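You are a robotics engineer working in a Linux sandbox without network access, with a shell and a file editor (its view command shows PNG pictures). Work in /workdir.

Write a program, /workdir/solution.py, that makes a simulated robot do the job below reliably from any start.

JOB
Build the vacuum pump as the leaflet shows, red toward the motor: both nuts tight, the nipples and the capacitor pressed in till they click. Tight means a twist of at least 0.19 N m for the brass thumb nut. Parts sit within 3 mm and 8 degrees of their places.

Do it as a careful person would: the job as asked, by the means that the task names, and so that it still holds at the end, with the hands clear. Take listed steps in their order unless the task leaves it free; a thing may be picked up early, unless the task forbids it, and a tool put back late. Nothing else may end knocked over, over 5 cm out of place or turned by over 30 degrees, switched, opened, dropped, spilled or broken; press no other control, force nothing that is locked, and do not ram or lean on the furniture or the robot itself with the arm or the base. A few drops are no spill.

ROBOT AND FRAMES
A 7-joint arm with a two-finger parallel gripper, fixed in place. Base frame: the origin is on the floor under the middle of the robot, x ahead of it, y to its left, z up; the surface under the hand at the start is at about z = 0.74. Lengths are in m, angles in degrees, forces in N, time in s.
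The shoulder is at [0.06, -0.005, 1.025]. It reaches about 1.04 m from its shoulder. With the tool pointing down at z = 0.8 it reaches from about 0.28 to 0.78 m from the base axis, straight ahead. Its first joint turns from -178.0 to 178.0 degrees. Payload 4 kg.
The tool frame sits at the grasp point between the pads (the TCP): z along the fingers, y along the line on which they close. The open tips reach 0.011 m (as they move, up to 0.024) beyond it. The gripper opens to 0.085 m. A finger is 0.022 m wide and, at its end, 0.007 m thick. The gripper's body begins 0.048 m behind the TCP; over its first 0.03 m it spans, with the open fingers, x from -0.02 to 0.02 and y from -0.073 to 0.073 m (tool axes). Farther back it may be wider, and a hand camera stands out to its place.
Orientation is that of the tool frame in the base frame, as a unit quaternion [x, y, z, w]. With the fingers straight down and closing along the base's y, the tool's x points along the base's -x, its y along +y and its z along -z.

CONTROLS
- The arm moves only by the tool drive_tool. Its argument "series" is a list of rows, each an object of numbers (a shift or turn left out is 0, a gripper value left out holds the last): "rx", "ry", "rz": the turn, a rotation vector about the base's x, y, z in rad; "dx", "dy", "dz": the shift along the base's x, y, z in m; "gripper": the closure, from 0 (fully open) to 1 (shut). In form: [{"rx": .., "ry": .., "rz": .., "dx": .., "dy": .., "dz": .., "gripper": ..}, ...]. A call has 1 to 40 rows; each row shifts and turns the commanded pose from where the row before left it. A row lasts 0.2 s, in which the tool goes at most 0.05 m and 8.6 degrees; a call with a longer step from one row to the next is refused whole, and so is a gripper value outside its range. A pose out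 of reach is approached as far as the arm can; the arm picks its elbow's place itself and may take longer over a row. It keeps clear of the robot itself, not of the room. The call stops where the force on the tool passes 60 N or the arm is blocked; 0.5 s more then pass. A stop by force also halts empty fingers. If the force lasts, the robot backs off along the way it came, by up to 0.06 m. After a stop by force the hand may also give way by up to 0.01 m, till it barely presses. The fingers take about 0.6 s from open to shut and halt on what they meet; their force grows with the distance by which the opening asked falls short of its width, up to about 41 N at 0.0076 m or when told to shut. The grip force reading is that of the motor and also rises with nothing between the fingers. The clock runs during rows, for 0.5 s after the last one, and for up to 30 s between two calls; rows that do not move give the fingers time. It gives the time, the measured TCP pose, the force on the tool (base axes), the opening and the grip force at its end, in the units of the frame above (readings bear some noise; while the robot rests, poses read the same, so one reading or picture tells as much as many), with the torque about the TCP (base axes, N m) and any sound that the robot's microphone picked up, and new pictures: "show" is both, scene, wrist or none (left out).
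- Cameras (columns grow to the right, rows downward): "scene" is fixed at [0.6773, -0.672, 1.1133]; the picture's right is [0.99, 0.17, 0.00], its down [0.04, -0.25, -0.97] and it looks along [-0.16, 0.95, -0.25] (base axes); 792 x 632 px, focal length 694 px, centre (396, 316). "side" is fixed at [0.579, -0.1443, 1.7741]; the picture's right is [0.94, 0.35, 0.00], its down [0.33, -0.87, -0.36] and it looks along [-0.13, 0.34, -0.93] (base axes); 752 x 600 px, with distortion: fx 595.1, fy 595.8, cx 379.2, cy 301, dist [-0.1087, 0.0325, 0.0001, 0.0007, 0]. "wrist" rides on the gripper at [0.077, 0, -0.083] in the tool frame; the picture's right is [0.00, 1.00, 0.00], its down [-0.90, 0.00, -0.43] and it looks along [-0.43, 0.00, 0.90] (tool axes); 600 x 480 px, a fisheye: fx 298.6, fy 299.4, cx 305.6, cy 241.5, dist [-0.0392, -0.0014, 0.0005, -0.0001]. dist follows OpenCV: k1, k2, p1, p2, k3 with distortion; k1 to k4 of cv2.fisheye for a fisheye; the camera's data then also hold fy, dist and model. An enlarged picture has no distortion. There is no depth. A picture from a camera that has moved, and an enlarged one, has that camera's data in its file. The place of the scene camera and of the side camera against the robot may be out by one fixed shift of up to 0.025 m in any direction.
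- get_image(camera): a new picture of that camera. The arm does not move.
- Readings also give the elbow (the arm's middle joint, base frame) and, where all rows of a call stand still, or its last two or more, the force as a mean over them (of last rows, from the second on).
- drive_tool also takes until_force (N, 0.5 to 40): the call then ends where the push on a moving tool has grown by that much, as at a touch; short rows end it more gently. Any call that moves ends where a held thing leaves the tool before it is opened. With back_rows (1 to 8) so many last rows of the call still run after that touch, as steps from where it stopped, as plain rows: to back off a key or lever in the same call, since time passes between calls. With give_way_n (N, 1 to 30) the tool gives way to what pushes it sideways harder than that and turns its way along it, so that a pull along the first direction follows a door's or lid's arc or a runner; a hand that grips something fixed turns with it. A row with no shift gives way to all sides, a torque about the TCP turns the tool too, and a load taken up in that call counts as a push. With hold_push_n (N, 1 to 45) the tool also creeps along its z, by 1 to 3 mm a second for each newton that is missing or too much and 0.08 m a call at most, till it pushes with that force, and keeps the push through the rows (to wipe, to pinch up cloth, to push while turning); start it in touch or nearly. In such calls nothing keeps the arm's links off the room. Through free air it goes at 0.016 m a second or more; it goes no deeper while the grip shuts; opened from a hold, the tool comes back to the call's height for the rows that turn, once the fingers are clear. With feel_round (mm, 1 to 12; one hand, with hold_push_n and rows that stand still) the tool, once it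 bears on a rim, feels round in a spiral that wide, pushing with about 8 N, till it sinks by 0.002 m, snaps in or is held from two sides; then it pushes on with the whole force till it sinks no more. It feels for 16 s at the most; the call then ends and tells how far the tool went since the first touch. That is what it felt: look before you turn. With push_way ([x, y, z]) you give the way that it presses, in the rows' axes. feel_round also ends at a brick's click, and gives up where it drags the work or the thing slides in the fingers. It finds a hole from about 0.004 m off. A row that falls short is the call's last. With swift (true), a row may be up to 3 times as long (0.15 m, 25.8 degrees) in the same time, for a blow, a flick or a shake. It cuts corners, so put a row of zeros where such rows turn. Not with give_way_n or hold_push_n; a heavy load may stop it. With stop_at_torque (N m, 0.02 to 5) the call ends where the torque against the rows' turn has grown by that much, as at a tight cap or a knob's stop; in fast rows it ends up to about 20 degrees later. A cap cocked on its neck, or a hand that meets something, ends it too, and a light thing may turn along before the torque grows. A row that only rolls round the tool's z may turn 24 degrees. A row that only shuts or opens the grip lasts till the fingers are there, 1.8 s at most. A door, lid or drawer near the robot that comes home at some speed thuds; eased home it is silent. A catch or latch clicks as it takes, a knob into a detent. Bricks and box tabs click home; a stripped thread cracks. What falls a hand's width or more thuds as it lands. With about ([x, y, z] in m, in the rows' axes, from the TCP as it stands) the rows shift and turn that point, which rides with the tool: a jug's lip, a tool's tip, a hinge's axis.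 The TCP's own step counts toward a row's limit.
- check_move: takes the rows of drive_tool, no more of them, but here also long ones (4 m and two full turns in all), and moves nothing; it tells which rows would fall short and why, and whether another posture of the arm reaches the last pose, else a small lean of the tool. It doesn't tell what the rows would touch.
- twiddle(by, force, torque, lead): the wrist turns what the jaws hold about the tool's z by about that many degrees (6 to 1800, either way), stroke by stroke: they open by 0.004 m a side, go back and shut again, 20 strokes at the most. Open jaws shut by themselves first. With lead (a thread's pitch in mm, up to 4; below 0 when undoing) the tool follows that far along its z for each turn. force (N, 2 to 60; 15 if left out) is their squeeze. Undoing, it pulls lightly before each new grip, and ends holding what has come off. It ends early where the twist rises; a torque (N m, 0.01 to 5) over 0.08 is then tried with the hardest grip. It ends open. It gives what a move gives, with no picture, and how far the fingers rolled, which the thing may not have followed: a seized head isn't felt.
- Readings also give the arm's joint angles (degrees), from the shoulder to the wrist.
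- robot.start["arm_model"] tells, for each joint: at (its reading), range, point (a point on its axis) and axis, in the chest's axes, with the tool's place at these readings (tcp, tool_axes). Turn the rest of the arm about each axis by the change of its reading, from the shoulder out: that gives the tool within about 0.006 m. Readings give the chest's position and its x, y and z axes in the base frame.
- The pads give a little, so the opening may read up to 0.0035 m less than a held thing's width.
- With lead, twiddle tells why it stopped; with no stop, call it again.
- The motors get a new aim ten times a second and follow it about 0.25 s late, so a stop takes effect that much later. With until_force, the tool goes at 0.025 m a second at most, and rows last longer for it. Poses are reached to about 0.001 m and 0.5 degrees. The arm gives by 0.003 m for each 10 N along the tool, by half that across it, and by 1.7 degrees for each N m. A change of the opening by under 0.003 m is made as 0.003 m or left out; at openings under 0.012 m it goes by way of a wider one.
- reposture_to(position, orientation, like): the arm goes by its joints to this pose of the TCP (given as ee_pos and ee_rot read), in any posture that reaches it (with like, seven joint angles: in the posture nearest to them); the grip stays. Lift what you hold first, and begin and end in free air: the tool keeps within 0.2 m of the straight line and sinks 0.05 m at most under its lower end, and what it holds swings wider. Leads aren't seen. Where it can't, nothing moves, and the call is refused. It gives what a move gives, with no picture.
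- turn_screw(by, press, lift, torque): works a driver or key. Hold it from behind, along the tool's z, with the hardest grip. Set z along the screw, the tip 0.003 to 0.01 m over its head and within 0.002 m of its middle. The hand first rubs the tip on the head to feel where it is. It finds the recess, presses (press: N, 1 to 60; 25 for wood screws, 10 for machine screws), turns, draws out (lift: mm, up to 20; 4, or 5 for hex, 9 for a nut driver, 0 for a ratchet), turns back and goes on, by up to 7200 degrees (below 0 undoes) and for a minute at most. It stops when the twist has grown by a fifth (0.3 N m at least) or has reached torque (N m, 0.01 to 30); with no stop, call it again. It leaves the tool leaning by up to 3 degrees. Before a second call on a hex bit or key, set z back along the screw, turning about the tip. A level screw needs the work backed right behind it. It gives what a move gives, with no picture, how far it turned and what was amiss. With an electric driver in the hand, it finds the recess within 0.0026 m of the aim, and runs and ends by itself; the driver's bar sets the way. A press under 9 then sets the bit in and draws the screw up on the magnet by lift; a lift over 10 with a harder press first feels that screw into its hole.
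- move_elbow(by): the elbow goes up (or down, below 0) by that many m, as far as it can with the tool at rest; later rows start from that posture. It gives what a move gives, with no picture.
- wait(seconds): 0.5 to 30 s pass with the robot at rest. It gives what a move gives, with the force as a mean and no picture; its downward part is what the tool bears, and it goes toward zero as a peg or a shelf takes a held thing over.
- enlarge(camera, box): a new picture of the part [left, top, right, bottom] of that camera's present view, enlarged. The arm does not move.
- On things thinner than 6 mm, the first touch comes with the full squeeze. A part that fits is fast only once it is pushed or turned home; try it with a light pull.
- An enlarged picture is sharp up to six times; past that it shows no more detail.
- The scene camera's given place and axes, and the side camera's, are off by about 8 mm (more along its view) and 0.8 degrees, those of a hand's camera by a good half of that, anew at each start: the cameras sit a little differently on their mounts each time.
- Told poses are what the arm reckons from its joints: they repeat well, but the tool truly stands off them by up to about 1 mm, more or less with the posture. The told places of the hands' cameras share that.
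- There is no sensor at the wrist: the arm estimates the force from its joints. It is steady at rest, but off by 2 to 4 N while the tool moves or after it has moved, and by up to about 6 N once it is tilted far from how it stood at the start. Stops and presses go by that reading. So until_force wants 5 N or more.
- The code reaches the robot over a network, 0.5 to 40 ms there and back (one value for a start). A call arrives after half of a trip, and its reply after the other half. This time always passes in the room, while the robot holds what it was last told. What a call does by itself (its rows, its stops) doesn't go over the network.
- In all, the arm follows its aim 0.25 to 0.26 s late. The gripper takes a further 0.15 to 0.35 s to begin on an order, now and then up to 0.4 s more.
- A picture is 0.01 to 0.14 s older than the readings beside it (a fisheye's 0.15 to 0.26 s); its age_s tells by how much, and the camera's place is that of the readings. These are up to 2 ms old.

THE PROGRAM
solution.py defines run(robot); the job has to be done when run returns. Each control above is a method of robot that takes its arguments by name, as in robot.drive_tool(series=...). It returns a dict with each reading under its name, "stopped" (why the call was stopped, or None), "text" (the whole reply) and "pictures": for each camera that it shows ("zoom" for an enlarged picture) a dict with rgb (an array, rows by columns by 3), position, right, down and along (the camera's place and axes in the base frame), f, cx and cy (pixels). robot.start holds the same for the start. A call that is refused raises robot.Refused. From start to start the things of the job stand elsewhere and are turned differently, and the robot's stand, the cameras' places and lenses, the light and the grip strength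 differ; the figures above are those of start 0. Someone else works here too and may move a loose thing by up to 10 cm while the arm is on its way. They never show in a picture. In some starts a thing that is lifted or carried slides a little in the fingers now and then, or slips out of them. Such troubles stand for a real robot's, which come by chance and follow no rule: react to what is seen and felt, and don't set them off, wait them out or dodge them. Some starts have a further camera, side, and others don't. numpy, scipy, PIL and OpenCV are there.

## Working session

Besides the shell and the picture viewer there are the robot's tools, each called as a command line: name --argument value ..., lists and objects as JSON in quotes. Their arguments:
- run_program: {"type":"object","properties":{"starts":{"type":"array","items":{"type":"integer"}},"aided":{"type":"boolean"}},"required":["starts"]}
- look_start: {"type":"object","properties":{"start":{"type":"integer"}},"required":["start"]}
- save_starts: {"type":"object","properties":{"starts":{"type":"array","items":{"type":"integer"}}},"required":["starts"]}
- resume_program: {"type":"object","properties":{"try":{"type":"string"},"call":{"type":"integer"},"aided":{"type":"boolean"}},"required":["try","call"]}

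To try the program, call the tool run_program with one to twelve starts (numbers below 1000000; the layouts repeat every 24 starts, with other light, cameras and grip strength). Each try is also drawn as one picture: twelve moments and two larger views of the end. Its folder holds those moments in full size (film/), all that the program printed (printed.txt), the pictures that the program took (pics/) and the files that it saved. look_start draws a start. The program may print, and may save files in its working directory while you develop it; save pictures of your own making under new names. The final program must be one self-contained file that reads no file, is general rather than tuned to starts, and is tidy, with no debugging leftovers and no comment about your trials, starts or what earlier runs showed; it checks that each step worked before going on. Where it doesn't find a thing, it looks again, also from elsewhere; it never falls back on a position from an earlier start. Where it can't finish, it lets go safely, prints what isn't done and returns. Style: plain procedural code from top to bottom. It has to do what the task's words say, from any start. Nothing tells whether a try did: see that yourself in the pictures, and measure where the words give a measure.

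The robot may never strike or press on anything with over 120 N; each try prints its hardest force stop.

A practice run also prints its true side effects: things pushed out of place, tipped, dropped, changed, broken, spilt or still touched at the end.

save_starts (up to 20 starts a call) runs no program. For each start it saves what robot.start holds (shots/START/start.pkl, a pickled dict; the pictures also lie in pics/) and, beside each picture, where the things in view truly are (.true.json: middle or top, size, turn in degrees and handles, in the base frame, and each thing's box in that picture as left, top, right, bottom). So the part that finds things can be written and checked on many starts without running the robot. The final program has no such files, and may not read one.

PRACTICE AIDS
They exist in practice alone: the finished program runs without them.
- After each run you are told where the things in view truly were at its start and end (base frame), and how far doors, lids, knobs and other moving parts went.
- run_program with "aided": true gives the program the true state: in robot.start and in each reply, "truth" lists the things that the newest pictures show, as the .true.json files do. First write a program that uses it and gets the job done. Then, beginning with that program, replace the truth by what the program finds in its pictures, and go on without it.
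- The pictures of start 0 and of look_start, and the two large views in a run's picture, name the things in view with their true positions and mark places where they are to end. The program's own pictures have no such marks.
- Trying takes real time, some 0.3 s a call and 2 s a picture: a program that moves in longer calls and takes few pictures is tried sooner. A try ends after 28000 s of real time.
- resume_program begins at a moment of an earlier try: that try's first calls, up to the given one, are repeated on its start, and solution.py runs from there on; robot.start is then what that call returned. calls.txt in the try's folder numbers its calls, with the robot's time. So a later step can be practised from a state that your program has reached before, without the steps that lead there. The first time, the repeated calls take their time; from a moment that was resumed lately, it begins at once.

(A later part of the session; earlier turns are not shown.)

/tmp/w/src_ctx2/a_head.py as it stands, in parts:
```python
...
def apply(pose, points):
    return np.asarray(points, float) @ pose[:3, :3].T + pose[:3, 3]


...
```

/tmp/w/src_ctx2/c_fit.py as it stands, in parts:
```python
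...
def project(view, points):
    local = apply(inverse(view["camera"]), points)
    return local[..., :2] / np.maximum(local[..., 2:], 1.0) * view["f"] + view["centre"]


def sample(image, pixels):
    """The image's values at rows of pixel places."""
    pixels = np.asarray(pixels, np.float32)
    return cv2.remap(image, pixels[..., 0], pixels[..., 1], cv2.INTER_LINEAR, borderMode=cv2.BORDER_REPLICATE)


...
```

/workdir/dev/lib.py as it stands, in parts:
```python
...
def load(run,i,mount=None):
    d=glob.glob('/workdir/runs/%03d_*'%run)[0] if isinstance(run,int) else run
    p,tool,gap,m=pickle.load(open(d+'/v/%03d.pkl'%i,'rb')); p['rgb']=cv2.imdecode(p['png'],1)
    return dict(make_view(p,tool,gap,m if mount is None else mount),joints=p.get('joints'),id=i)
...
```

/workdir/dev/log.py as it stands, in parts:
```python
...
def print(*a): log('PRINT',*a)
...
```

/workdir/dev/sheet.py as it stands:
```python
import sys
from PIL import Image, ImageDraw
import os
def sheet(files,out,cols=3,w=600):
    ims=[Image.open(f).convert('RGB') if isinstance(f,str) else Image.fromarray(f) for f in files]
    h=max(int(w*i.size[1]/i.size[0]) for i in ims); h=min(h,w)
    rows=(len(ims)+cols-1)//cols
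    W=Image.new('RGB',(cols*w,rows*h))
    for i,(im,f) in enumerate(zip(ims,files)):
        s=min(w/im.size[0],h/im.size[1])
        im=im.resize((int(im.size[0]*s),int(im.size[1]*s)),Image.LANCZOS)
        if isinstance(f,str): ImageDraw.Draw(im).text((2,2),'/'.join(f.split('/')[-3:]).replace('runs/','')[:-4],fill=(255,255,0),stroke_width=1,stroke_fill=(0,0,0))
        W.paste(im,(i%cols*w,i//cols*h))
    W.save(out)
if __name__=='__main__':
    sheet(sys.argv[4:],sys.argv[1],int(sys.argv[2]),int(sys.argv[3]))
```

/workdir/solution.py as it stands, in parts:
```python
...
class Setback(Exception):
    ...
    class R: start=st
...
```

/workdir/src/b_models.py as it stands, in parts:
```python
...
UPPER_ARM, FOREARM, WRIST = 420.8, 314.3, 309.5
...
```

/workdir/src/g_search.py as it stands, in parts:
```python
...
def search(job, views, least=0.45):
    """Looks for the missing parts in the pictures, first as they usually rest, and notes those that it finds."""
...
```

View /tmp/w/a.png

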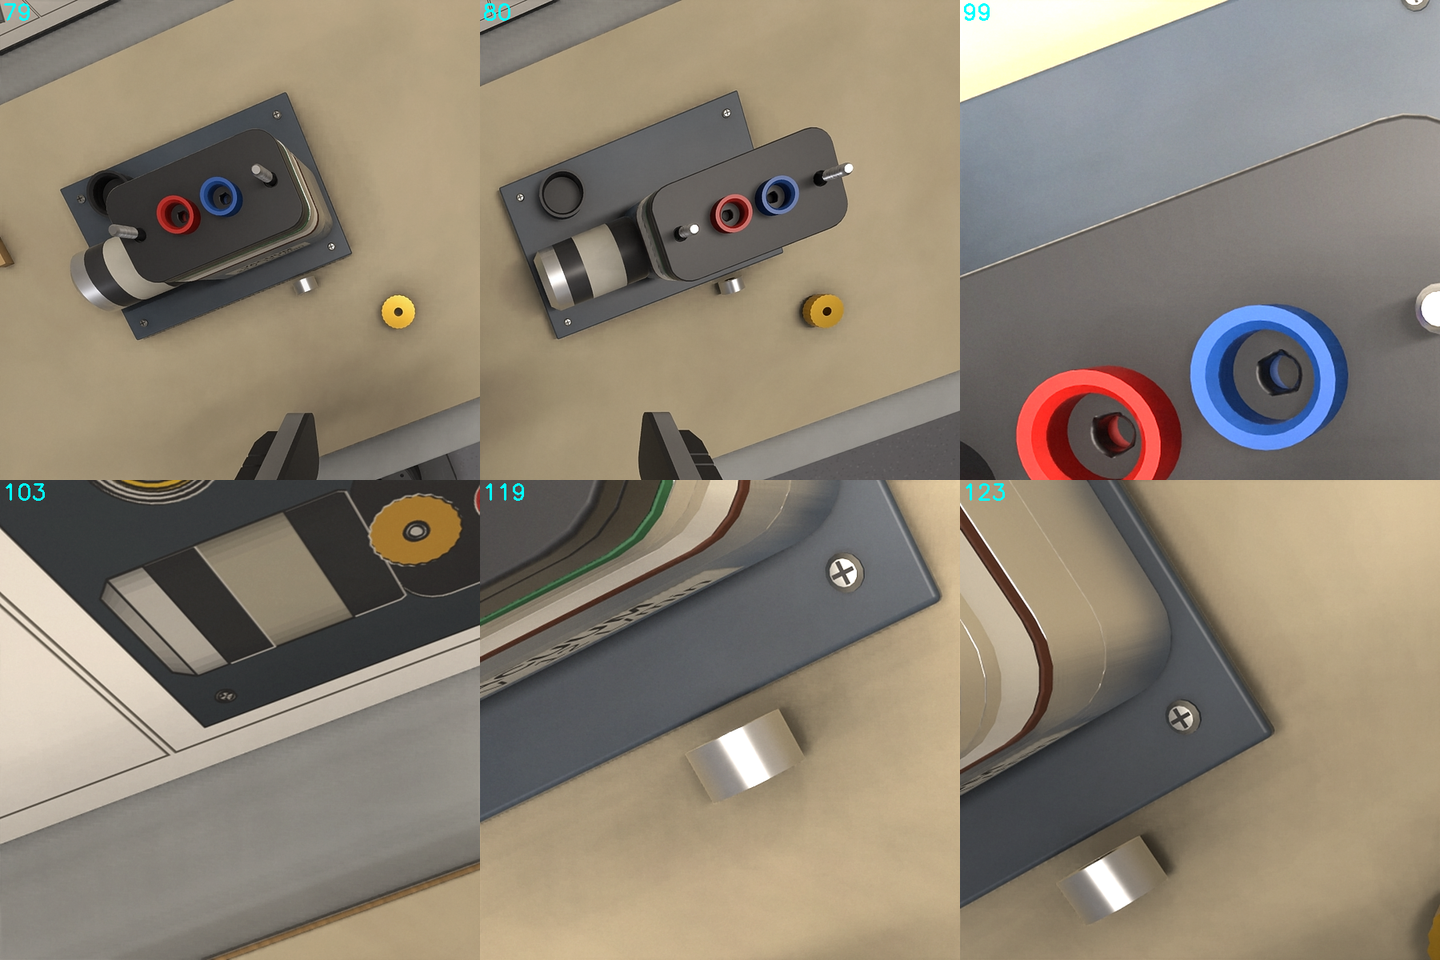

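```bash
cd /workdir && cat > /tmp/w/a.py <<'EOF'
exec(open('/workdir/dev/lib.py').read())
import re
ok=[]
for f in glob.glob('runs/01[025]*/replies.txt'):
    for b in open(f).read().split('\n\n'):
        if 'ee_pos' not in b: continue
        p=np.array(eval(re.search(r'ee_pos: (.*)',b).group(1)))*1000; R=Rotation.from_quat(eval(re.search(r'ee_rot: (.*)',b).group(1))).as_matrix()
        w=p-WRIST*R[:,2]
        if 'out of reach' in b: print(f[5:16],np.round(p),np.round(w),re.search(r'elbow: (.*)',b).group(1),re.search('can: (.*)',b).group(1)[:70])
        else: ok.append(w)
ok=np.array(ok); r=np.hypot(ok[:,0],ok[:,1]); print(np.unique(np.round(ok[np.argsort(r)[:40]],-1),axis=0)); print(np.unique(np.round(ok[np.argsort(ok[:,0])[:20]],-1),axis=0))
EOF
python3 /tmp/w/a.py | uniq -w 45
```

```text
015_start0/ [405. 264. 989.] [ 355.  357. 1280.] [0.1421, 0.161, 1.4049] row 1
015_start0/ [ 488.  104. 1048.] [ 382.   27. 1328.] [0.0901, 0.0142, 1.444] row 1
015_start0/ [ 598.   -7. 1048.] [ 487.  -76. 1328.] [0.201, 0.0169, 1.421] row 1
015_start0/ [417. 146. 886.] [ 395.  131. 1194.] [0.174, 0.104, 1.416] row 1
015_start0/ [564. 243. 855.] [ 565.  244. 1165.] [0.315, 0.1429, 1.3269] row 1
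015_start0/ [288. 462. 814.] [ 288.  463. 1124.] [0.2218, 0.2369, 1.333] row 1
015_start0/ [565. 243. 906.] [ 566.  241. 1216.] [0.2979, 0.137, 1.3441] row 1
015_start0/ [287. 398. 812.] [ 287.  398. 1122.] [0.2301, 0.1961, 1.3558] row 1
015_start0/ [635. 194. 870.] [ 509.  228. 1150.] [0.2861, 0.136, 1.352] row 1
015_start0/ [622. 130. 807.] [ 496.    5. 1061.] [0.345, -0.0582, 1.329] row 1
015_start0/ [592.  51. 877.] [ 513.   33. 1176.] [0.2759, 0.068, 1.3791] row 1
015_start0/ [591. 215. 903.] [ 590.  215. 1213.] [0.3041, 0.1571, 1.3301] row 1
015_start0/ [552. -29. 804.] [ 399. -186. 1023.] [0.307, -0.166, 1.323] row 1
015_start0/ [556. 252. 904.] [ 553.  253. 1213.] [0.2789, 0.1699, 1.3409] row 1
015_start0/ [678.  42. 804.] [ 522.  196. 1023.] [0.335, 0.195, 1.2761] row 1
015_start0/ [592.  52. 886.] [ 514.   32. 1185.] [0.2763, -0.0108, 1.386] row 1
015_start0/ [729. -79. 806.] [ 665. -289. 1024.] [0.4031, -0.195, 1.171] row 1
010_start5/ [566. 123. 990.] [ 439.  100. 1271.] [0.1651, 0.077, 1.4251] row 1
010_start5/ [422. 327. 972.] [ 345.  461. 1240.] [0.148, 0.2451, 1.3549] row 1
010_start5/ [ 302.  363. 1043.] [ 215.  268. 1324.] [0.088, 0.0059, 1.4449] row 1
010_start5/ [ 193.  474. 1042.] [ 115.  367. 1323.] [0.0909, 0.076, 1.4381] row 1
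010_start6/ [283. 412. 971.] [ 165.  513. 1239.] [0.0371, 0.253, 1.36] row 1
010_start6/ [415. 424. 917.] [ 416.  423. 1227.] [0.1861, 0.243, 1.3438] row 1
010_start6/ [ 273.  392. 1043.] [ 190.  291. 1324.] [0.0929, 0.017, 1.4441] row 1
010_start6/ [ 164.  502. 1043.] [  89.  395. 1323.] [0.077, 0.101, 1.433] row 1
012_start4/ [505. 123. 996.] [ 377.   92. 1276.] [0.1131, 0.0462, 1.4399] row 1
012_start4/ [365. 290. 994.] [ 305.  378. 1285.] [0.107, 0.168, 1.408] row 1
012_start4/ [479. 294. 924.] [ 478.  295. 1233.] [0.2457, 0.138, 1.3759] row 1
012_start4/ [ 122.  471. 1045.] [  48.  363. 1326.] [0.1071, 0.0741, 1.4359] row 1
012_start4/ [529. 279. 852.] [ 530.  279. 1161.] [0.277, 0.195, 1.3281] row 1
012_start4/ [503. 304. 905.] [ 505.  302. 1215.] [0.2461, 0.189, 1.352] row 1
012_start4/ [510. -51. 848.] [ 332.  -60. 1102.] [0.2309, -0.095, 1.397] row 1
012_start4/ [599.  23. 820.] [ 599.   23. 1129.] [0.3571, -0.039, 1.32] row 1
012_start4/ [723. 108. 805.] [ 559.  253. 1024.] [0.348, 0.204, 1.253] row 1
012_start4/ [575. 141. 800.] [ 521. -107.  977.] [0.384, -0.1291, 1.2601] row 1
012_start4/ [469. 199. 858.] [ 301.  145. 1112.] [0.24, 0.041, 1.4029] row 1
012_start4/ [579. 159. 824.] [ 579.  160. 1133.] [0.358, 0.036, 1.3202] row 1
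012_start4/ [562.  -2. 868.] [ 433.  -20. 1148.] [0.2463, -0.0911, 1.3911] row 1
012_start4/ [565.  67. 813.] [ 479. -101. 1058.] [0.3058, -0.3259, 0.9209] row 23 (row 23: joint 7 at its end (1 is at the shoulder); short by 0.
010_start2/ [506. 294. 952.] [ 480.  292. 1261.] [0.2839, 0.073, 1.3729] row 1
010_start2/ [385. 353. 978.] [ 295.  479. 1247.] [0.119, 0.246, 1.3613] row 1
010_start2/ [ 269.  398. 1042.] [ 186.  297. 1323.] [0.1, 0.0192, 1.4431] row 1
010_start2/ [ 160.  509. 1043.] [  85.  402. 1324.] [0.1039, 0.1063, 1.4299] row 1
015_start2/ [402. 327. 994.] [ 340.  413. 1285.] [0.137, 0.1972, 1.3881] row 1
015_start2/ [568. 312. 853.] [ 569.  313. 1162.] [0.3261, 0.1699, 1.302] row 1
015_start2/ [361. 340. 992.] [ 301.  223. 1273.] [0.134, 0.014, 1.4391] row 1
015_start2/ [260. 363. 812.] [ 259.  363. 1122.] [0.1862, 0.194, 1.377] row 1
015_start2/ [566. 312. 900.] [ 567.  313. 1209.] [0.306, 0.1761, 1.3179] row 1
015_start2/ [ 210.  461. 1052.] [ 192.  331. 1332.] [0.1199, 0.0441, 1.439] row 1
015_start2/ [ 485.  182. 1051.] [ 382.  101. 1331.] [0.0961, 0.0312, 1.4429] row 1
015_start2/ [ 596.   73. 1051.] [ 489.   -1. 1332.] [0.19, 0.0319, 1.4242] row 1
015_start2/ [ 604. -140.  991.] [ 472. -134. 1271.] [0.216, -0.02, 1.415] row 1
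015_start2/ [ 211.  461. 1051.] [ 193.  331. 1331.] [0.1201, 0.044, 1.4388] row 1
015_start2/ [492. 407. 878.] [ 363.  387. 1158.] [0.1651, 0.24, 1.3539] row 1
015_start2/ [ 429.  240. 1053.] [ 387.  116. 1333.] [0.1012, 0.0441, 1.4409] row 1
015_start2/ [ 538.  129. 1053.] [ 486.    9. 1333.] [0.1871, 0.0471, 1.4231] row 1
015_start2/ [368. 708. 864.] [ 325.  586. 1145.] [0.1722, 0.3339, 1.2549] row 1
015_start2/ [493. 408. 877.] [ 365.  389. 1158.] [0.1667, 0.2409, 1.3527] row 1
015_start2/ [ 605. -139.  994.] [ 475. -133. 1275.] [0.2171, -0.0201, 1.415] row 1
015_start2/ [ 210.  460. 1052.] [ 196.  330. 1333.] [0.119, 0.0451, 1.4389] row 1
015_start2/ [ 66. 404. 994.] [  26.  280. 1275.] [0.0812, 0.0211, 1.4448] row 1
015_start2/ [ 601. -140.  993.] [ 470. -135. 1273.] [0.2069, -0.0399, 1.417] row 1
015_start2/ [ 319.  349. 1053.] [ 293.  219. 1333.] [0.0969, 0.0008, 1.4441] row 1
015_start2/ [ 211.  460. 1053.] [ 196.  330. 1333.] [0.129, 0.0411, 1.438] row 1
015_start2/ [493. 407. 876.] [ 363.  385. 1156.] [0.166, 0.24, 1.3541] row 1
015_start2/ [ 528.  -28. 1109.] [ 397.  -24. 1390.] [0.0891, 0.0121, 1.4438] row 1
015_start1/ [409. 297. 921.] [ 409.  297. 1231.] [0.1719, 0.169, 1.393] row 1
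015_start1/ [ 484.   39. 1043.] [ 375.  -32. 1324.] [0.0881, 0.017, 1.444] row 1
015_start1/ [ 595.  -71. 1043.] [ 482. -136. 1324.] [0.2141, -0.0, 1.416] row 1
015_start1/ [457. 278. 852.] [ 457.  278. 1161.] [0.228, 0.1929, 1.359] row 1
015_start1/ [469. 165. 862.] [ 429.   40. 1142.] [0.258, -0.039, 1.3941] row 1
015_start1/ [547. 181. 804.] [ 517.  -36. 1023.] [0.372, -0.0589, 1.301] row 1
015_start1/ [542. 128. 893.] [ 516.  118. 1202.] [0.2551, 0.1241, 1.376] row 1
015_start1/ [462. 262. 927.] [ 388.  233. 1226.] [0.173, 0.1051, 1.4158] row 1
015_start1/ [ 102.  422. 1045.] [  94.  289. 1325.] [0.0682, -0.0001, 1.446] row 1
015_start1/ [ 536.  -17. 1045.] [ 474. -133. 1325.] [0.2061, 0.0031, 1.4199] row 1
015_start1/ [ 647. -126. 1045.] [ 579. -239. 1325.] [0.31, -0.0781, 1.3539] row 1
015_start1/ [ 552.  -12. 1044.] [ 422.  -11. 1324.] [0.131, 0.0291, 1.4389] row 1
015_start1/ [ 447. -114.  985.] [ 316. -109. 1265.] [0.082, -0.002, 1.4451] row 1
015_start1/ [ 155.  363. 1044.] [  74.  258. 1324.] [0.0199, -0.0281, 1.443] row 1
015_start1/ [  45.  471. 1043.] [ -27.  361. 1324.] [0.131, 0.1089, 1.425] row 1
015_start1/ [156. 373. 985.] [ 161.  242. 1266.] [0.1259, -0.0169, 1.44] row 1
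015_start1/ [-22. 371. 984.] [ -23.  253. 1270.] [0.092, 0.0179, 1.444] row 10 (row 10: the arm would meet the robot's body; short by 0.009 m 
015_start1/ [-22. 372. 984.] [ -22.  250. 1268.] [0.089, 0.0151, 1.444] row 1
015_start1/ [-23. 372. 984.] [ -23.  250. 1268.] [0.089, 0.0151, 1.444] row 1 (row 1: the arm would meet the robot's body; short by 0.015 m an
015_start1/ [104. 297. 984.] [ 134.  170. 1265.] [0.099, -0.0931, 1.4342] row 1
015_start1/ [ -6. 273. 984.] [  15.  182. 1279.] [0.3101, 0.099, 1.349] row 9 (row 9: the arm would meet the robot's body; short by 0.013 m an
015_start1/ [ -54.  459. 1110.] [ -22.  332. 1391.] [0.1219, 0.0569, 1.4369] row 1
015_start3/ [477. 224. 913.] [ 476.  224. 1222.] [0.22, 0.146, 1.3861] row 1
015_start3/ [ 447.   74. 1033.] [ 341.   -2. 1314.] [0.0561, -0.019, 1.4449] row 1
015_start3/ [ 557.  -36. 1033.] [ 446. -104. 1313.] [0.171, -0.005, 1.4311] row 1
015_start3/ [528. 207. 852.] [ 527.  206. 1162.] [0.276, 0.162, 1.3468] row 1
015_start3/ [456. 105. 840.] [ 370.  203. 1121.] [0.2051, 0.162, 1.385] row 1
015_start3/ [ 176.  352. 1035.] [ 160.  221. 1315.] [0.0177, -0.0279, 1.4429] row 1
015_start3/ [439. 306. 990.] [ 368.  271. 1289.] [0.1259, 0.1211, 1.4221] row 1
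015_start3/ [ 512.   24. 1032.] [ 381.   16. 1313.] [0.095, 0.0161, 1.4439] row 1
015_start3/ [ 624.  -86. 1033.] [ 493.  -85. 1314.] [0.209, -0.0, 1.4179] row 1
015_start3/ [ 448.   75. 1035.] [ 343.   -2. 1316.] [0.056, -0.0159, 1.4449] row 1
015_start3/ [ 557.  -35. 1035.] [ 447. -104. 1316.] [0.1892, 0.0398, 1.424] row 1
015_start3/ [ 669. -145. 1035.] [ 553. -208. 1315.] [0.2872, -0.0511, 1.3748] row 1
015_start3/ [ 285.  241. 1035.] [ 257.  114. 1315.] [0.0349, -0.0711, 1.439] row 1
015_start3/ [ 393.  132. 1035.] [ 349.    9. 1316.] [0.0632, -0.0099, 1.446] row 1
015_start3/ [ 502.   22. 1035.] [ 445.  -95. 1317.] [0.169, 0.002, 1.4311] row 1
015_start3/ [521. 140. 900.] [ 450.  104. 1199.] [0.2121, 0.0998, 1.404] row 1
015_start3/ [537. 101. 991.] [ 467.   65. 1290.] [0.1812, 0.0711, 1.4209] row 1
015_start3/ [440. 306. 990.] [ 370.  270. 1289.] [0.127, 0.1221, 1.4222] row 1
015_start3/ [ 512.   24. 1036.] [ 382.   15. 1316.] [0.094, 0.015, 1.4442] row 1
015_start3/ [ 623.  -86. 1036.] [ 493.  -85. 1317.] [0.208, -0.0, 1.4188] row 1
015_start3/ [ 229.  291. 1033.] [ 143.  191. 1313.] [0.02, -0.0691, 1.4378] row 1
015_start3/ [ 493. -131.  874.] [ 466. -128. 1182.] [0.2671, -0.0042, 1.3908] row 1
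015_start3/ [ 179.  347. 1034.] [  57.  298. 1315.] [0.0779, 0.0132, 1.4452] row 1
015_start3/ [  68.  456. 1034.] [ -49.  396. 1314.] [0.0721, 0.1279, 1.425] row 1
015_start3/ [ 120.  401. 1033.] [  46.  292. 1313.] [0.072, 0.0082, 1.445] row 1
015_start3/ [ 448.   74. 1033.] [ 342.   -3. 1314.] [0.057, -0.01, 1.445] row 1
015_start3/ [ 558.  -36. 1034.] [ 446. -104. 1314.] [0.168, -0.017, 1.4307] row 1
015_start3/ [490. 290. 902.] [ 359.  297. 1182.] [0.176, 0.1579, 1.3971] row 1
015_start3/ [ 55. 281. 972.] [  27.  178. 1263.] [0.0221, -0.085, 1.435] row 14 (row 14: the arm would meet the robot's body; short by 0.012 m 
015_start3/ [ 27. 239. 988.] [  26.  179. 1291.] [0.028, -0.1018, 1.432] row 9 (row 9: the arm would meet the robot's body; short by 0.005 m an
015_start3/ [ 28. 239. 988.] [  27.  179. 1291.] [0.028, -0.1018, 1.432] row 1 (row 1: the arm would meet the robot's body; short by 0.014 m an
015_start3/ [ 39. 200. 987.] [  46.  148. 1292.] [0.0159, -0.1371, 1.42] row 8 (row 8: the arm would meet the robot's body; short by 0.007 m an
015_start3/ [ 39. 200. 987.] [  47.  148. 1292.] [0.0159, -0.1371, 1.42] row 1 (row 1: the arm would meet the robot's body; short by 0.012 m an
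010_start8/ [520. 116. 954.] [ 494.  122. 1262.] [0.226, 0.0449, 1.4091] row 1
010_start8/ [ 385.  267. 1030.] [ 259.  231. 1311.] [0.0691, 0.02, 1.4449] row 1
010_start8/ [514. -21. 998.] [ 383.  -10. 1278.] [0.1189, 0.044, 1.4391] row 1
010_start8/ [424. 212. 980.] [ 381.  361. 1248.] [0.1571, 0.1911, 1.3872] row 1
010_start8/ [542. 150. 926.] [ 543.  151. 1235.] [0.264, 0.1141, 1.3751] row 1
010_start8/ [ 420.  232. 1043.] [ 291.  211. 1324.] [0.1, -0.0081, 1.444] row 1
010_start8/ [ 420.  388. 1043.] [ 292.  359. 1324.] [0.191, 0.0759, 1.4179] row 1
010_start8/ [ 420.  545. 1043.] [ 294.  509. 1324.] [0.219, 0.2051, 1.356] row 1
010_start11 [447. 122. 990.] [ 324.   81. 1271.] [0.0731, 0.007, 1.4452] row 1
010_start11 [274. 302. 972.] [ 177.  423. 1240.] [0.075, 0.1769, 1.406] row 1
010_start11 [ 271.  251. 1043.] [ 183.  155. 1324.] [-0.036, -0.0431, 1.4317] row 1
010_start11 [ 162.  360. 1043.] [  83.  255. 1323.] [0.012, -0.0272, 1.4419] row 1
010_start11 [  53.  470. 1044.] [ -15.  358. 1324.] [0.1169, 0.0939, 1.4311] row 1
010_start1/ [448. 129. 995.] [ 324.   89. 1276.] [0.0731, 0.006, 1.445] row 1
010_start1/ [276. 310. 976.] [ 180.  431. 1245.] [0.064, 0.1851, 1.4029] row 1
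010_start1/ [409. 298. 922.] [ 410.  297. 1232.] [0.1791, 0.1599, 1.3949] row 1
010_start1/ [ 270.  253. 1042.] [ 179.  158. 1323.] [-0.059, -0.0172, 1.4279] row 1
010_start1/ [ 161.  362. 1042.] [  82.  257. 1323.] [-0.0131, -0.0191, 1.439] row 1
010_start1/ [  52.  472. 1042.] [ -17.  360. 1323.] [0.115, 0.0961, 1.431] row 1
[[ -20.  250. 1300.]
 [  30.  180. 1290.]
 [  30.  180. 1320.]
 [ 130.  170. 1260.]
 [ 130.  170. 1270.]
 [ 140.  190. 1310.]
 [ 140.  190. 1320.]
 [ 150.  190. 1320.]
 [ 160.  110. 1290.]
 [ 160.  200. 1310.]
 [ 160.  210. 1320.]
 [ 170.  140. 1290.]
 [ 170.  160. 1320.]
 [ 180.  160. 1320.]
 [ 200.  120. 1250.]
 [ 240.   90. 1310.]
 [ 240.   90. 1320.]
 [ 240.  100. 1310.]
 [ 240.  100. 1320.]]
[[-120.  460. 1330.]
 [ -50.  400. 1310.]
 [ -50.  400. 1320.]
 [ -30.  360. 1320.]
 [ -30.  360. 1350.]
 [ -20.  250. 1300.]
 [ -20.  330. 1390.]
 [ -20.  360. 1320.]
 [ -20.  500. 1320.]]
```

```bash
cd /workdir && cat > /tmp/w/a.py <<'EOF'
exec(open('/workdir/dev/lib.py').read())
ims=[]
for s in (8,1):
    d='/workdir/runs/010_start%d'%s
    P,m,n=pickle.load(open(d+'/cal.pkl','rb'))
    X,Y=np.meshgrid(np.arange(-560,490,.8),np.arange(260,-330,-.8)); W=apply(P,np.dstack([X,Y,0*X]))
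    acc=np.zeros(X.shape+(3,)); best=np.full(X.shape,1e9)
    for k in range(1,13):
        v=load(d,n+k,m); px=project(v,W); r=np.abs(px/len(v['rgb'])-.5).max(2); ok=(r<.5)&(r<best)
        acc[ok]=(sample(v['rgb'],px)*140/np.median(v['rgb']))[ok]; best[ok]=r[ok]
    ims.append(np.clip(acc,0,255).astype(np.uint8))
Image.fromarray(np.vstack(ims)).save('/tmp/w/a.png')
EOF
python3 /tmp/w/a.py
```

```text
(no output)
```

View /tmp/w/a.png

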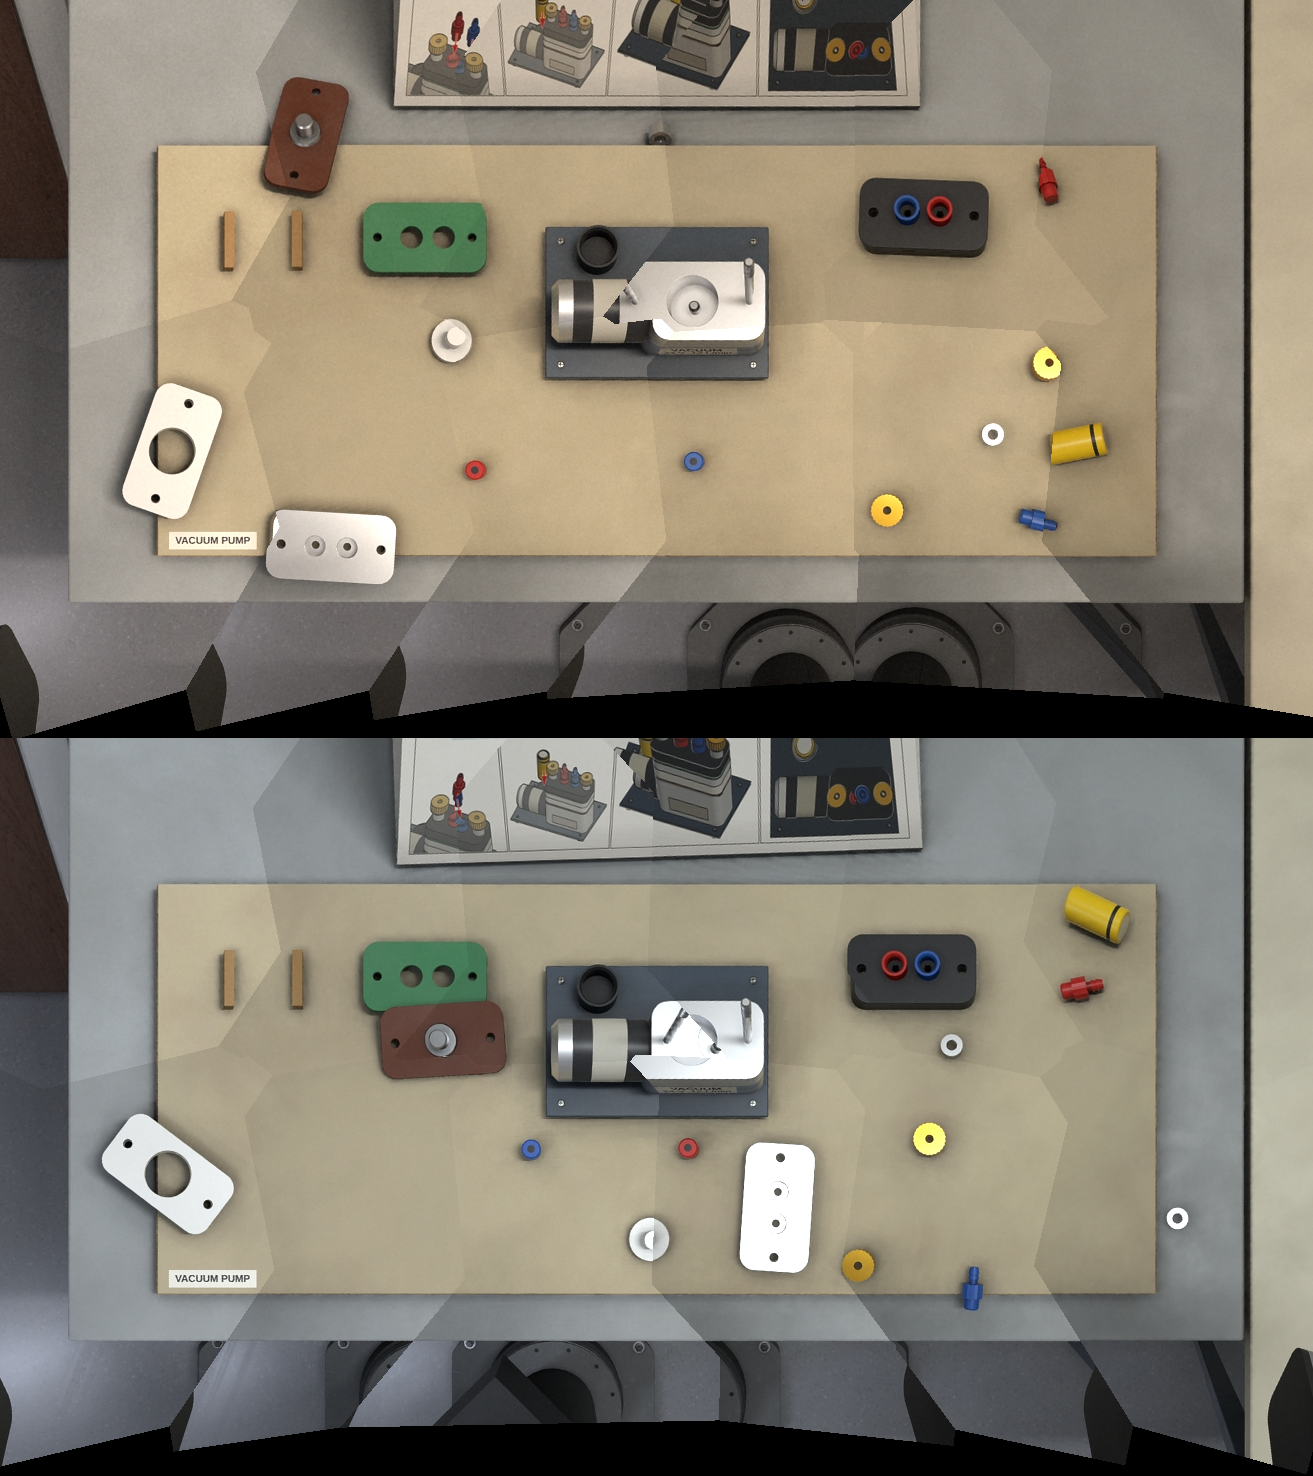

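```bash
cd /workdir && wc -l src/*.py dev/*.py dev/*.sh && cat src/a_head.py src/b_models.py
```

```text
   81 src/a_head.py
  170 src/b_models.py
  312 src/c_fit.py
  134 src/d_arm.py
   95 src/e_travel.py
  106 src/f_find.py
  253 src/g_search.py
  232 src/h_grip.py
  235 src/i_build.py
    9 dev/cal_check.py
   26 dev/emb.py
   93 dev/lib.py
   36 dev/log.py
   12 dev/notes.py
   13 dev/r1.py
   13 dev/r2.py
   14 dev/r3.py
    6 dev/rep.py
   16 dev/sheet.py
    6 dev/vs.py
   16 dev/x.py
   20 dev/x_base.py
    1 dev/ev.sh
    1 dev/mk.sh
    1 dev/show.sh
 1901 total
"""Builds the vacuum pump of the leaflet.

Lengths are in mm and poses are 4 x 4 matrices in the base frame. Every part has a small solid
model whose edges are fitted to enlarged pictures of the hand camera: on the bench, in the
fingers, and again on the pump, to see that it sits.
"""
from itertools import product

import cv2
import numpy as np
from scipy.optimize import least_squares
from scipy.spatial.transform import Rotation

UP = np.array([0.0, 0.0, 1.0])
TABLE = 740.0


class Setback(Exception):
    """A step did not work out; it may be tried again."""


# ---------------------------------------------------------------- poses

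def unit(v):
    v = np.asarray(v, float)
    return v / np.maximum(np.linalg.norm(v, axis=-1, keepdims=True), 1e-9)


def pose_of(position=(0, 0, 0), axes=np.eye(3)):
    pose = np.eye(4)
    pose[:3, :3], pose[:3, 3] = axes, position
    return pose


def shift(x=0.0, y=0.0, z=0.0):
    return pose_of((x, y, z))


def turn(axis, degrees):
    return pose_of(axes=Rotation.from_euler(axis, degrees, degrees=True).as_matrix())


def twist(six):
    """The pose made of a shift and a rotation vector."""
    return pose_of(six[:3], Rotation.from_rotvec(six[3:]).as_matrix())


def inverse(pose):
    return pose_of(-pose[:3, 3] @ pose[:3, :3], pose[:3, :3].T)


def apply(pose, points):
    return np.asarray(points, float) @ pose[:3, :3].T + pose[:3, 3]


def rotation_between(start, end):
    return Rotation.from_matrix(end[:3, :3] @ start[:3, :3].T).as_rotvec()


def tipping(start, end):
    """The least turn that takes one direction into another."""
    return twist(np.r_[0, 0, 0, unit(np.cross(start, end)) * np.radians(angle(start, end))])


def angle(a, b):
    return np.degrees(np.arccos(np.clip(unit(a) @ unit(b), -1, 1)))


def heading(v):
    return np.degrees(np.arctan2(v[1], v[0]))


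def wrap(degrees):
    return (degrees + 180) % 360 - 180


def hand_down(yaw, pitch=0.0, roll=0.0):
    """The tool pointing down with its camera toward yaw; a positive pitch raises the camera."""
    return turn("z", yaw) @ turn("x", 180 + roll) @ turn("y", pitch)


# ---------------------------------------------------------------- the parts and the hand

def solid(profile, at=(0, 0), core=(0, 0), cut=False, frame=None):
    """A profile of (radius, height) swept round a point, or round a rectangle of half sizes core.

    A third number 0 marks a corner of the profile that pictures do not show as a line.
    """
    rows = np.array([(tuple(row) + (1,))[:3] for row in profile], float)
    rows[:, 1] += 1e-4 * np.arange(len(rows))
    return {"profile": rows, "at": np.array(at, float), "core": np.array(core, float), "cut": cut, "frame": frame}


def hole(profile, at=(0, 0)):
    return solid(profile, at, cut=True)


def pair(make, profile, distance):
    return [make(profile, (x, 0)) for x in (-distance, distance)]


def plate(thickness, bore=3.5):
    return [solid([(12, 0), (12, thickness)], core=(37.9, 14.9))] + pair(hole, [(bore, 0, 0), (bore, thickness)], STUD)


def make_model(shapes, height, radius, step, play=0.25):
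    """radius bounds the model, step spaces its edge points, and its true edges may be off by play."""
    return {"shapes": shapes, "height": height, "radius": radius, "step": step, "play": play,
            "middle": np.array([0, 0, height / 2]), "round": not shapes[0]["core"].any()}


# The pump's frame lies on the board under the bore, with x pointing away from the motor.
STUD, PORT, STUD_TOP, SOCKET = 39.0, 12.5, 118.0, (-83.1, 51.0)
BASE_PLATE = solid([(0.5, 6, 0), (0.5, 10)], (-35, 15), (88, 58))
MODELS = {
    "body": make_model([
        BASE_PLATE,
        solid([(12, 10, 0), (12, 55.9)], core=(37.9, 14.9)),
        hole([(17.75, 38), (17.75, 55.9)]),
        solid([(3.85, 38, 0), (3.85, 45.3), (2.6, 47)]),
        *pair(solid, [(2.7, 56, 0), (2.7, 103, 0), (3, 103, 0), (3, 116.5, 0), (2, STUD_TOP)], STUD),
        solid([(15, 10), (15, 24.2)], SOCKET),
        hole([(13.15, 11, 0), (13.15, 24.2)], SOCKET),
        solid([(22, 50, 0), (22, 65.8), (22, 90), (22, 103.6), (22, 115, 0), (18, 120, 0)],
              frame=shift(z=33) @ turn("y", -90))], STUD_TOP, 110, 3),
    "piston": make_model([solid([(15, 0), (17, 2), (17, 6), (7, 6, 0), (7, 18)])], 18, 19, 1.2),
    "diaphragm": make_model(plate(3) + [solid([(12, 3, 0), (12, 4.5), (7, 4.5, 0), (7, 13, 0), (6, 14)])], 14, 55, 2),
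    "chamber plate": make_model(plate(11.8) + [hole([(18, 0), (18, 11.8)])], 12, 55, 2),
    "valve plate": make_model(plate(9.7) + pair(hole, [(3, 0, 0), (3, 3.8), (8.2, 3.8, 0), (8.2, 9.7)], PORT), 10, 55, 2),
    "valve": make_model([solid([(6.4, 0, 0), (7.45, 1.2), (7.45, 13.7), (6.3, 15, 0), (2.9, 15.3)])], 15, 11, 0.7),
    "gasket": make_model(plate(2) + pair(hole, [(8.75, 0, 0), (8.75, 2)], PORT), 2, 55, 2),
    "head": make_model(plate(12, 4) + pair(solid, [(9.5, 12), (9.5, 21)], PORT)
                       + pair(hole, [(6.25, 10, 0), (6.25, 19.4), (7.5, 21)], PORT), 21, 55, 2),
    "collar": make_model([solid([(8.5, 0), (8.5, 9)]), hole([(4.1, 0), (3.4, 1, 0), (3.4, 8, 0), (4.1, 9)])], 9, 10, 0.7),
    "nut": make_model([solid([(8, 0), (8, 4, 0), (12.3, 4), (12.3, 14)]), hole([(3.2, 0), (3.2, 14)])], 14, 14, 0.9, 0.4),
    "nipple": make_model([solid([(4.85, 0), (5.9, 1.3, 0), (5.9, 9, 0), (7.8, 9), (7.8, 20), (3.25, 20, 0), (3.25, 24, 0),
                                 (4.35, 24), (3.25, 28, 0), (4.35, 28), (3.1, 33)])], 33, 18, 0.8, 0.35),
    "capacitor": make_model([solid([(11.3, 0), (12.5, 1.3), (12.5, 36), (12.5, 38.9), (12.5, 43.9, 0), (11.4, 45),
                                    (9.4, 45)])], 45, 26, 1.2),
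}

# The pump is screwed to a board with two pairs of rails. The board lies on the table.
BOARD = solid([(0.5, -10, 0), (0.5, 0)], (-35, -20), (398, 163))
TABLE_TOP = solid([(0.5, -40, 0), (0.5, -10)], (-35, 60), (475, 285))
BENCH = make_model([BOARD, TABLE_TOP] + [solid([(0.5, 0, 0), (0.5, 8)], (x, 66), (3.5, 21.5))
                                         for x in (-378, -322, -248, -192)], 0, 2000, 4)
LEAFLET = make_model([solid([(0.5, -3, 0), (0.5, 0)], (0, 149.6), (209.6, 149.6), frame=turn("x", 60))], 0, 400, 6, 2)

# For each part: its model, its colour, and the tilts at which it can rest, the usual one first.
PARTS = {
    "piston": ("piston", "white", (0, 131, 180, 90)),
    "diaphragm": ("diaphragm", "red", (0,)),
    "chamber plate": ("chamber plate", "white", (0,)),
    "valve plate": ("valve plate", "white", (0,)),
    "red valve": ("valve", "red", (0, 90, 180)),
    "blue valve": ("valve", "blue", (0, 90, 180)),
    "gasket": ("gasket", "green", (0,)),
    "head": ("head", "black", (0,)),
    "collar": ("collar", "grey", (0, 90)),
    "nut": ("nut", "yellow", (0, 90, 180)),
    "red nipple": ("nipple", "red", (90, 0)),
    "blue nipple": ("nipple", "blue", (90, 0)),
    "capacitor": ("capacitor", "yellow", (90, 0, 180)),
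}

# Grips on an upright part: the width, the heights to which the fingertips may reach, and the directions of closing.
ANY_WAY, ACROSS, LENGTHWISE = range(0, 360, 15), (90, 270), (0, 180)
GRIPS = {
    "piston": [(14, (13, 14.5), ANY_WAY)],
    "diaphragm": [(14, (6, 8), ANY_WAY)],
    "chamber plate": [(54, (2.5, 4.5, 6.5), ACROSS)],
    "valve plate": [(54, (2, 3.5, 5), ACROSS)],
    "valve": [(15, (7.5, 10), ANY_WAY)],
    "gasket": [(54, (-2, -0.5, 0.6), ACROSS)],
    "head": [(54, (2.5, 4.5, 6.5), ACROSS), (44, (13.5,), LENGTHWISE)],
    "collar": [(17, (1.5, 4), ANY_WAY)],
    "nut": [(24.5, (6, 8.5, 10.8), ANY_WAY)],
    "nipple": [(15.4, (11, 14), ANY_WAY)],
    "capacitor": [(25, (25,), ANY_WAY)],
}
# Grips on a round part that is not upright: the width, and where along its axis.
SIDE_GRIPS = {"piston": (34, 4), "valve": (15, 10), "collar": (17, 7), "nut": (24.5, 10), "nipple": (15.4, 17.5),
              "capacitor": (25, 26)}

# The leaflet's steps: each part with its place in the pump's frame.
STEPS = [("piston", (0, 0, 38)), ("diaphragm", (0, 0, 56)), ("chamber plate", (0, 0, 59)), ("valve plate", (0, 0, 71)),
         ("red valve", (-PORT, 0, 74.5)), ("blue valve", (PORT, 0, 74.5)), ("gasket", (0, 0, 81)), ("head", (0, 0, 83)),
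         ("collar", (-STUD, 0, 96)), ("collar", (STUD, 0, 96)), ("nut", (-STUD, 0, 105)), ("nut", (STUD, 0, 105)),
         ("red nipple", (-PORT, 0, 96.5)), ("blue nipple", (PORT, 0, 96.5)), ("capacitor", (*SOCKET, 12))]

UPPER_ARM, FOREARM, WRIST = 420.8, 314.3, 309.5


def tip_reach(gap):
    """How far the fingertips stand beyond the TCP at this opening."""
    return np.sqrt(57.15 ** 2 - (gap / 2 - 6) ** 2) - 32.75


def box(xs, ys, zs):
    """A box along the tool's axes: the pose that takes tool points into it, and its half sizes."""
    bounds = np.array([xs, ys, zs], float)
    return pose_of(-bounds.mean(axis=1)), np.abs(bounds[:, 1] - bounds[:, 0]) / 2


def link(start, end, half_width, half_thickness):
    """A box between two points (y, z) of the tool's middle plane."""
    way, middle = np.subtract(end, start), np.add(end, start) / 2
    return (inverse(shift(0, *middle) @ turn("x", heading(way))),
            np.array([half_width, np.linalg.norm(way) / 2 + half_thickness, half_thickness]))


def finger_boxes(gap):
    tip, boxes = tip_reach(gap), []
    for side in (-1, 1):
        y = gap / 2
        boxes += [box((-11, 11), (side * y, side * (y + 7)), (tip - 38, tip)),
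                  box((-9, 9), (side * (y + 6), side * (y + 14.5)), (tip - 44, tip - 6.5)),
                  link((side * (y + 7), tip - 45), (side * (y + 25), tip - 52), 14, 7),
                  link((side * (y + 7), tip - 45), (side * 12.7, -77), 19.5, 6),
                  link((side * (y + 25), tip - 52), (side * (62 + 0.07 * gap), -80), 14, 8)]
    return boxes


HAND_BOXES = [box((-20, 20), (-38, 38), (-85, -64)), box((-37, 37), (-37, 37), (-340, -85)),
              box((-60, -37), (-15, 15), (-115, -75)), box((37, 101), (-15, 15), (-115, -78)),
              box((37, 85), (-48, 48), (-160, -130))]


def box_points(boxes, spacing):
    points = []
    for frame, half in boxes:
        grid = np.stack(np.meshgrid(*[np.linspace(-1, 1, int(2 * h / spacing) + 2) for h in half]), -1).reshape(-1, 3)
        points.append(apply(inverse(frame), grid[np.abs(grid).max(axis=1) == 1] * half))
    return np.vstack(points)


def hand_points(gap):
    """Points on the hand's surface in the tool frame, densest at the fingertips."""
    fingers = finger_boxes(gap)
    tips = box_points(fingers, 3.5)
    return np.vstack([tips[tips[:, 2] > tip_reach(gap) - 12], box_points(fingers, 10), box_points(HAND_BOXES, 18)])


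def model_points(model):
    """Points along all corners of a part."""
    if "points" not in model:
        model["points"] = np.vstack([ring(shape, r, z, 3)[0] for shape in model["shapes"] if not shape["cut"]
                                     for r, z, _ in shape["profile"]])
    return model["points"]
```

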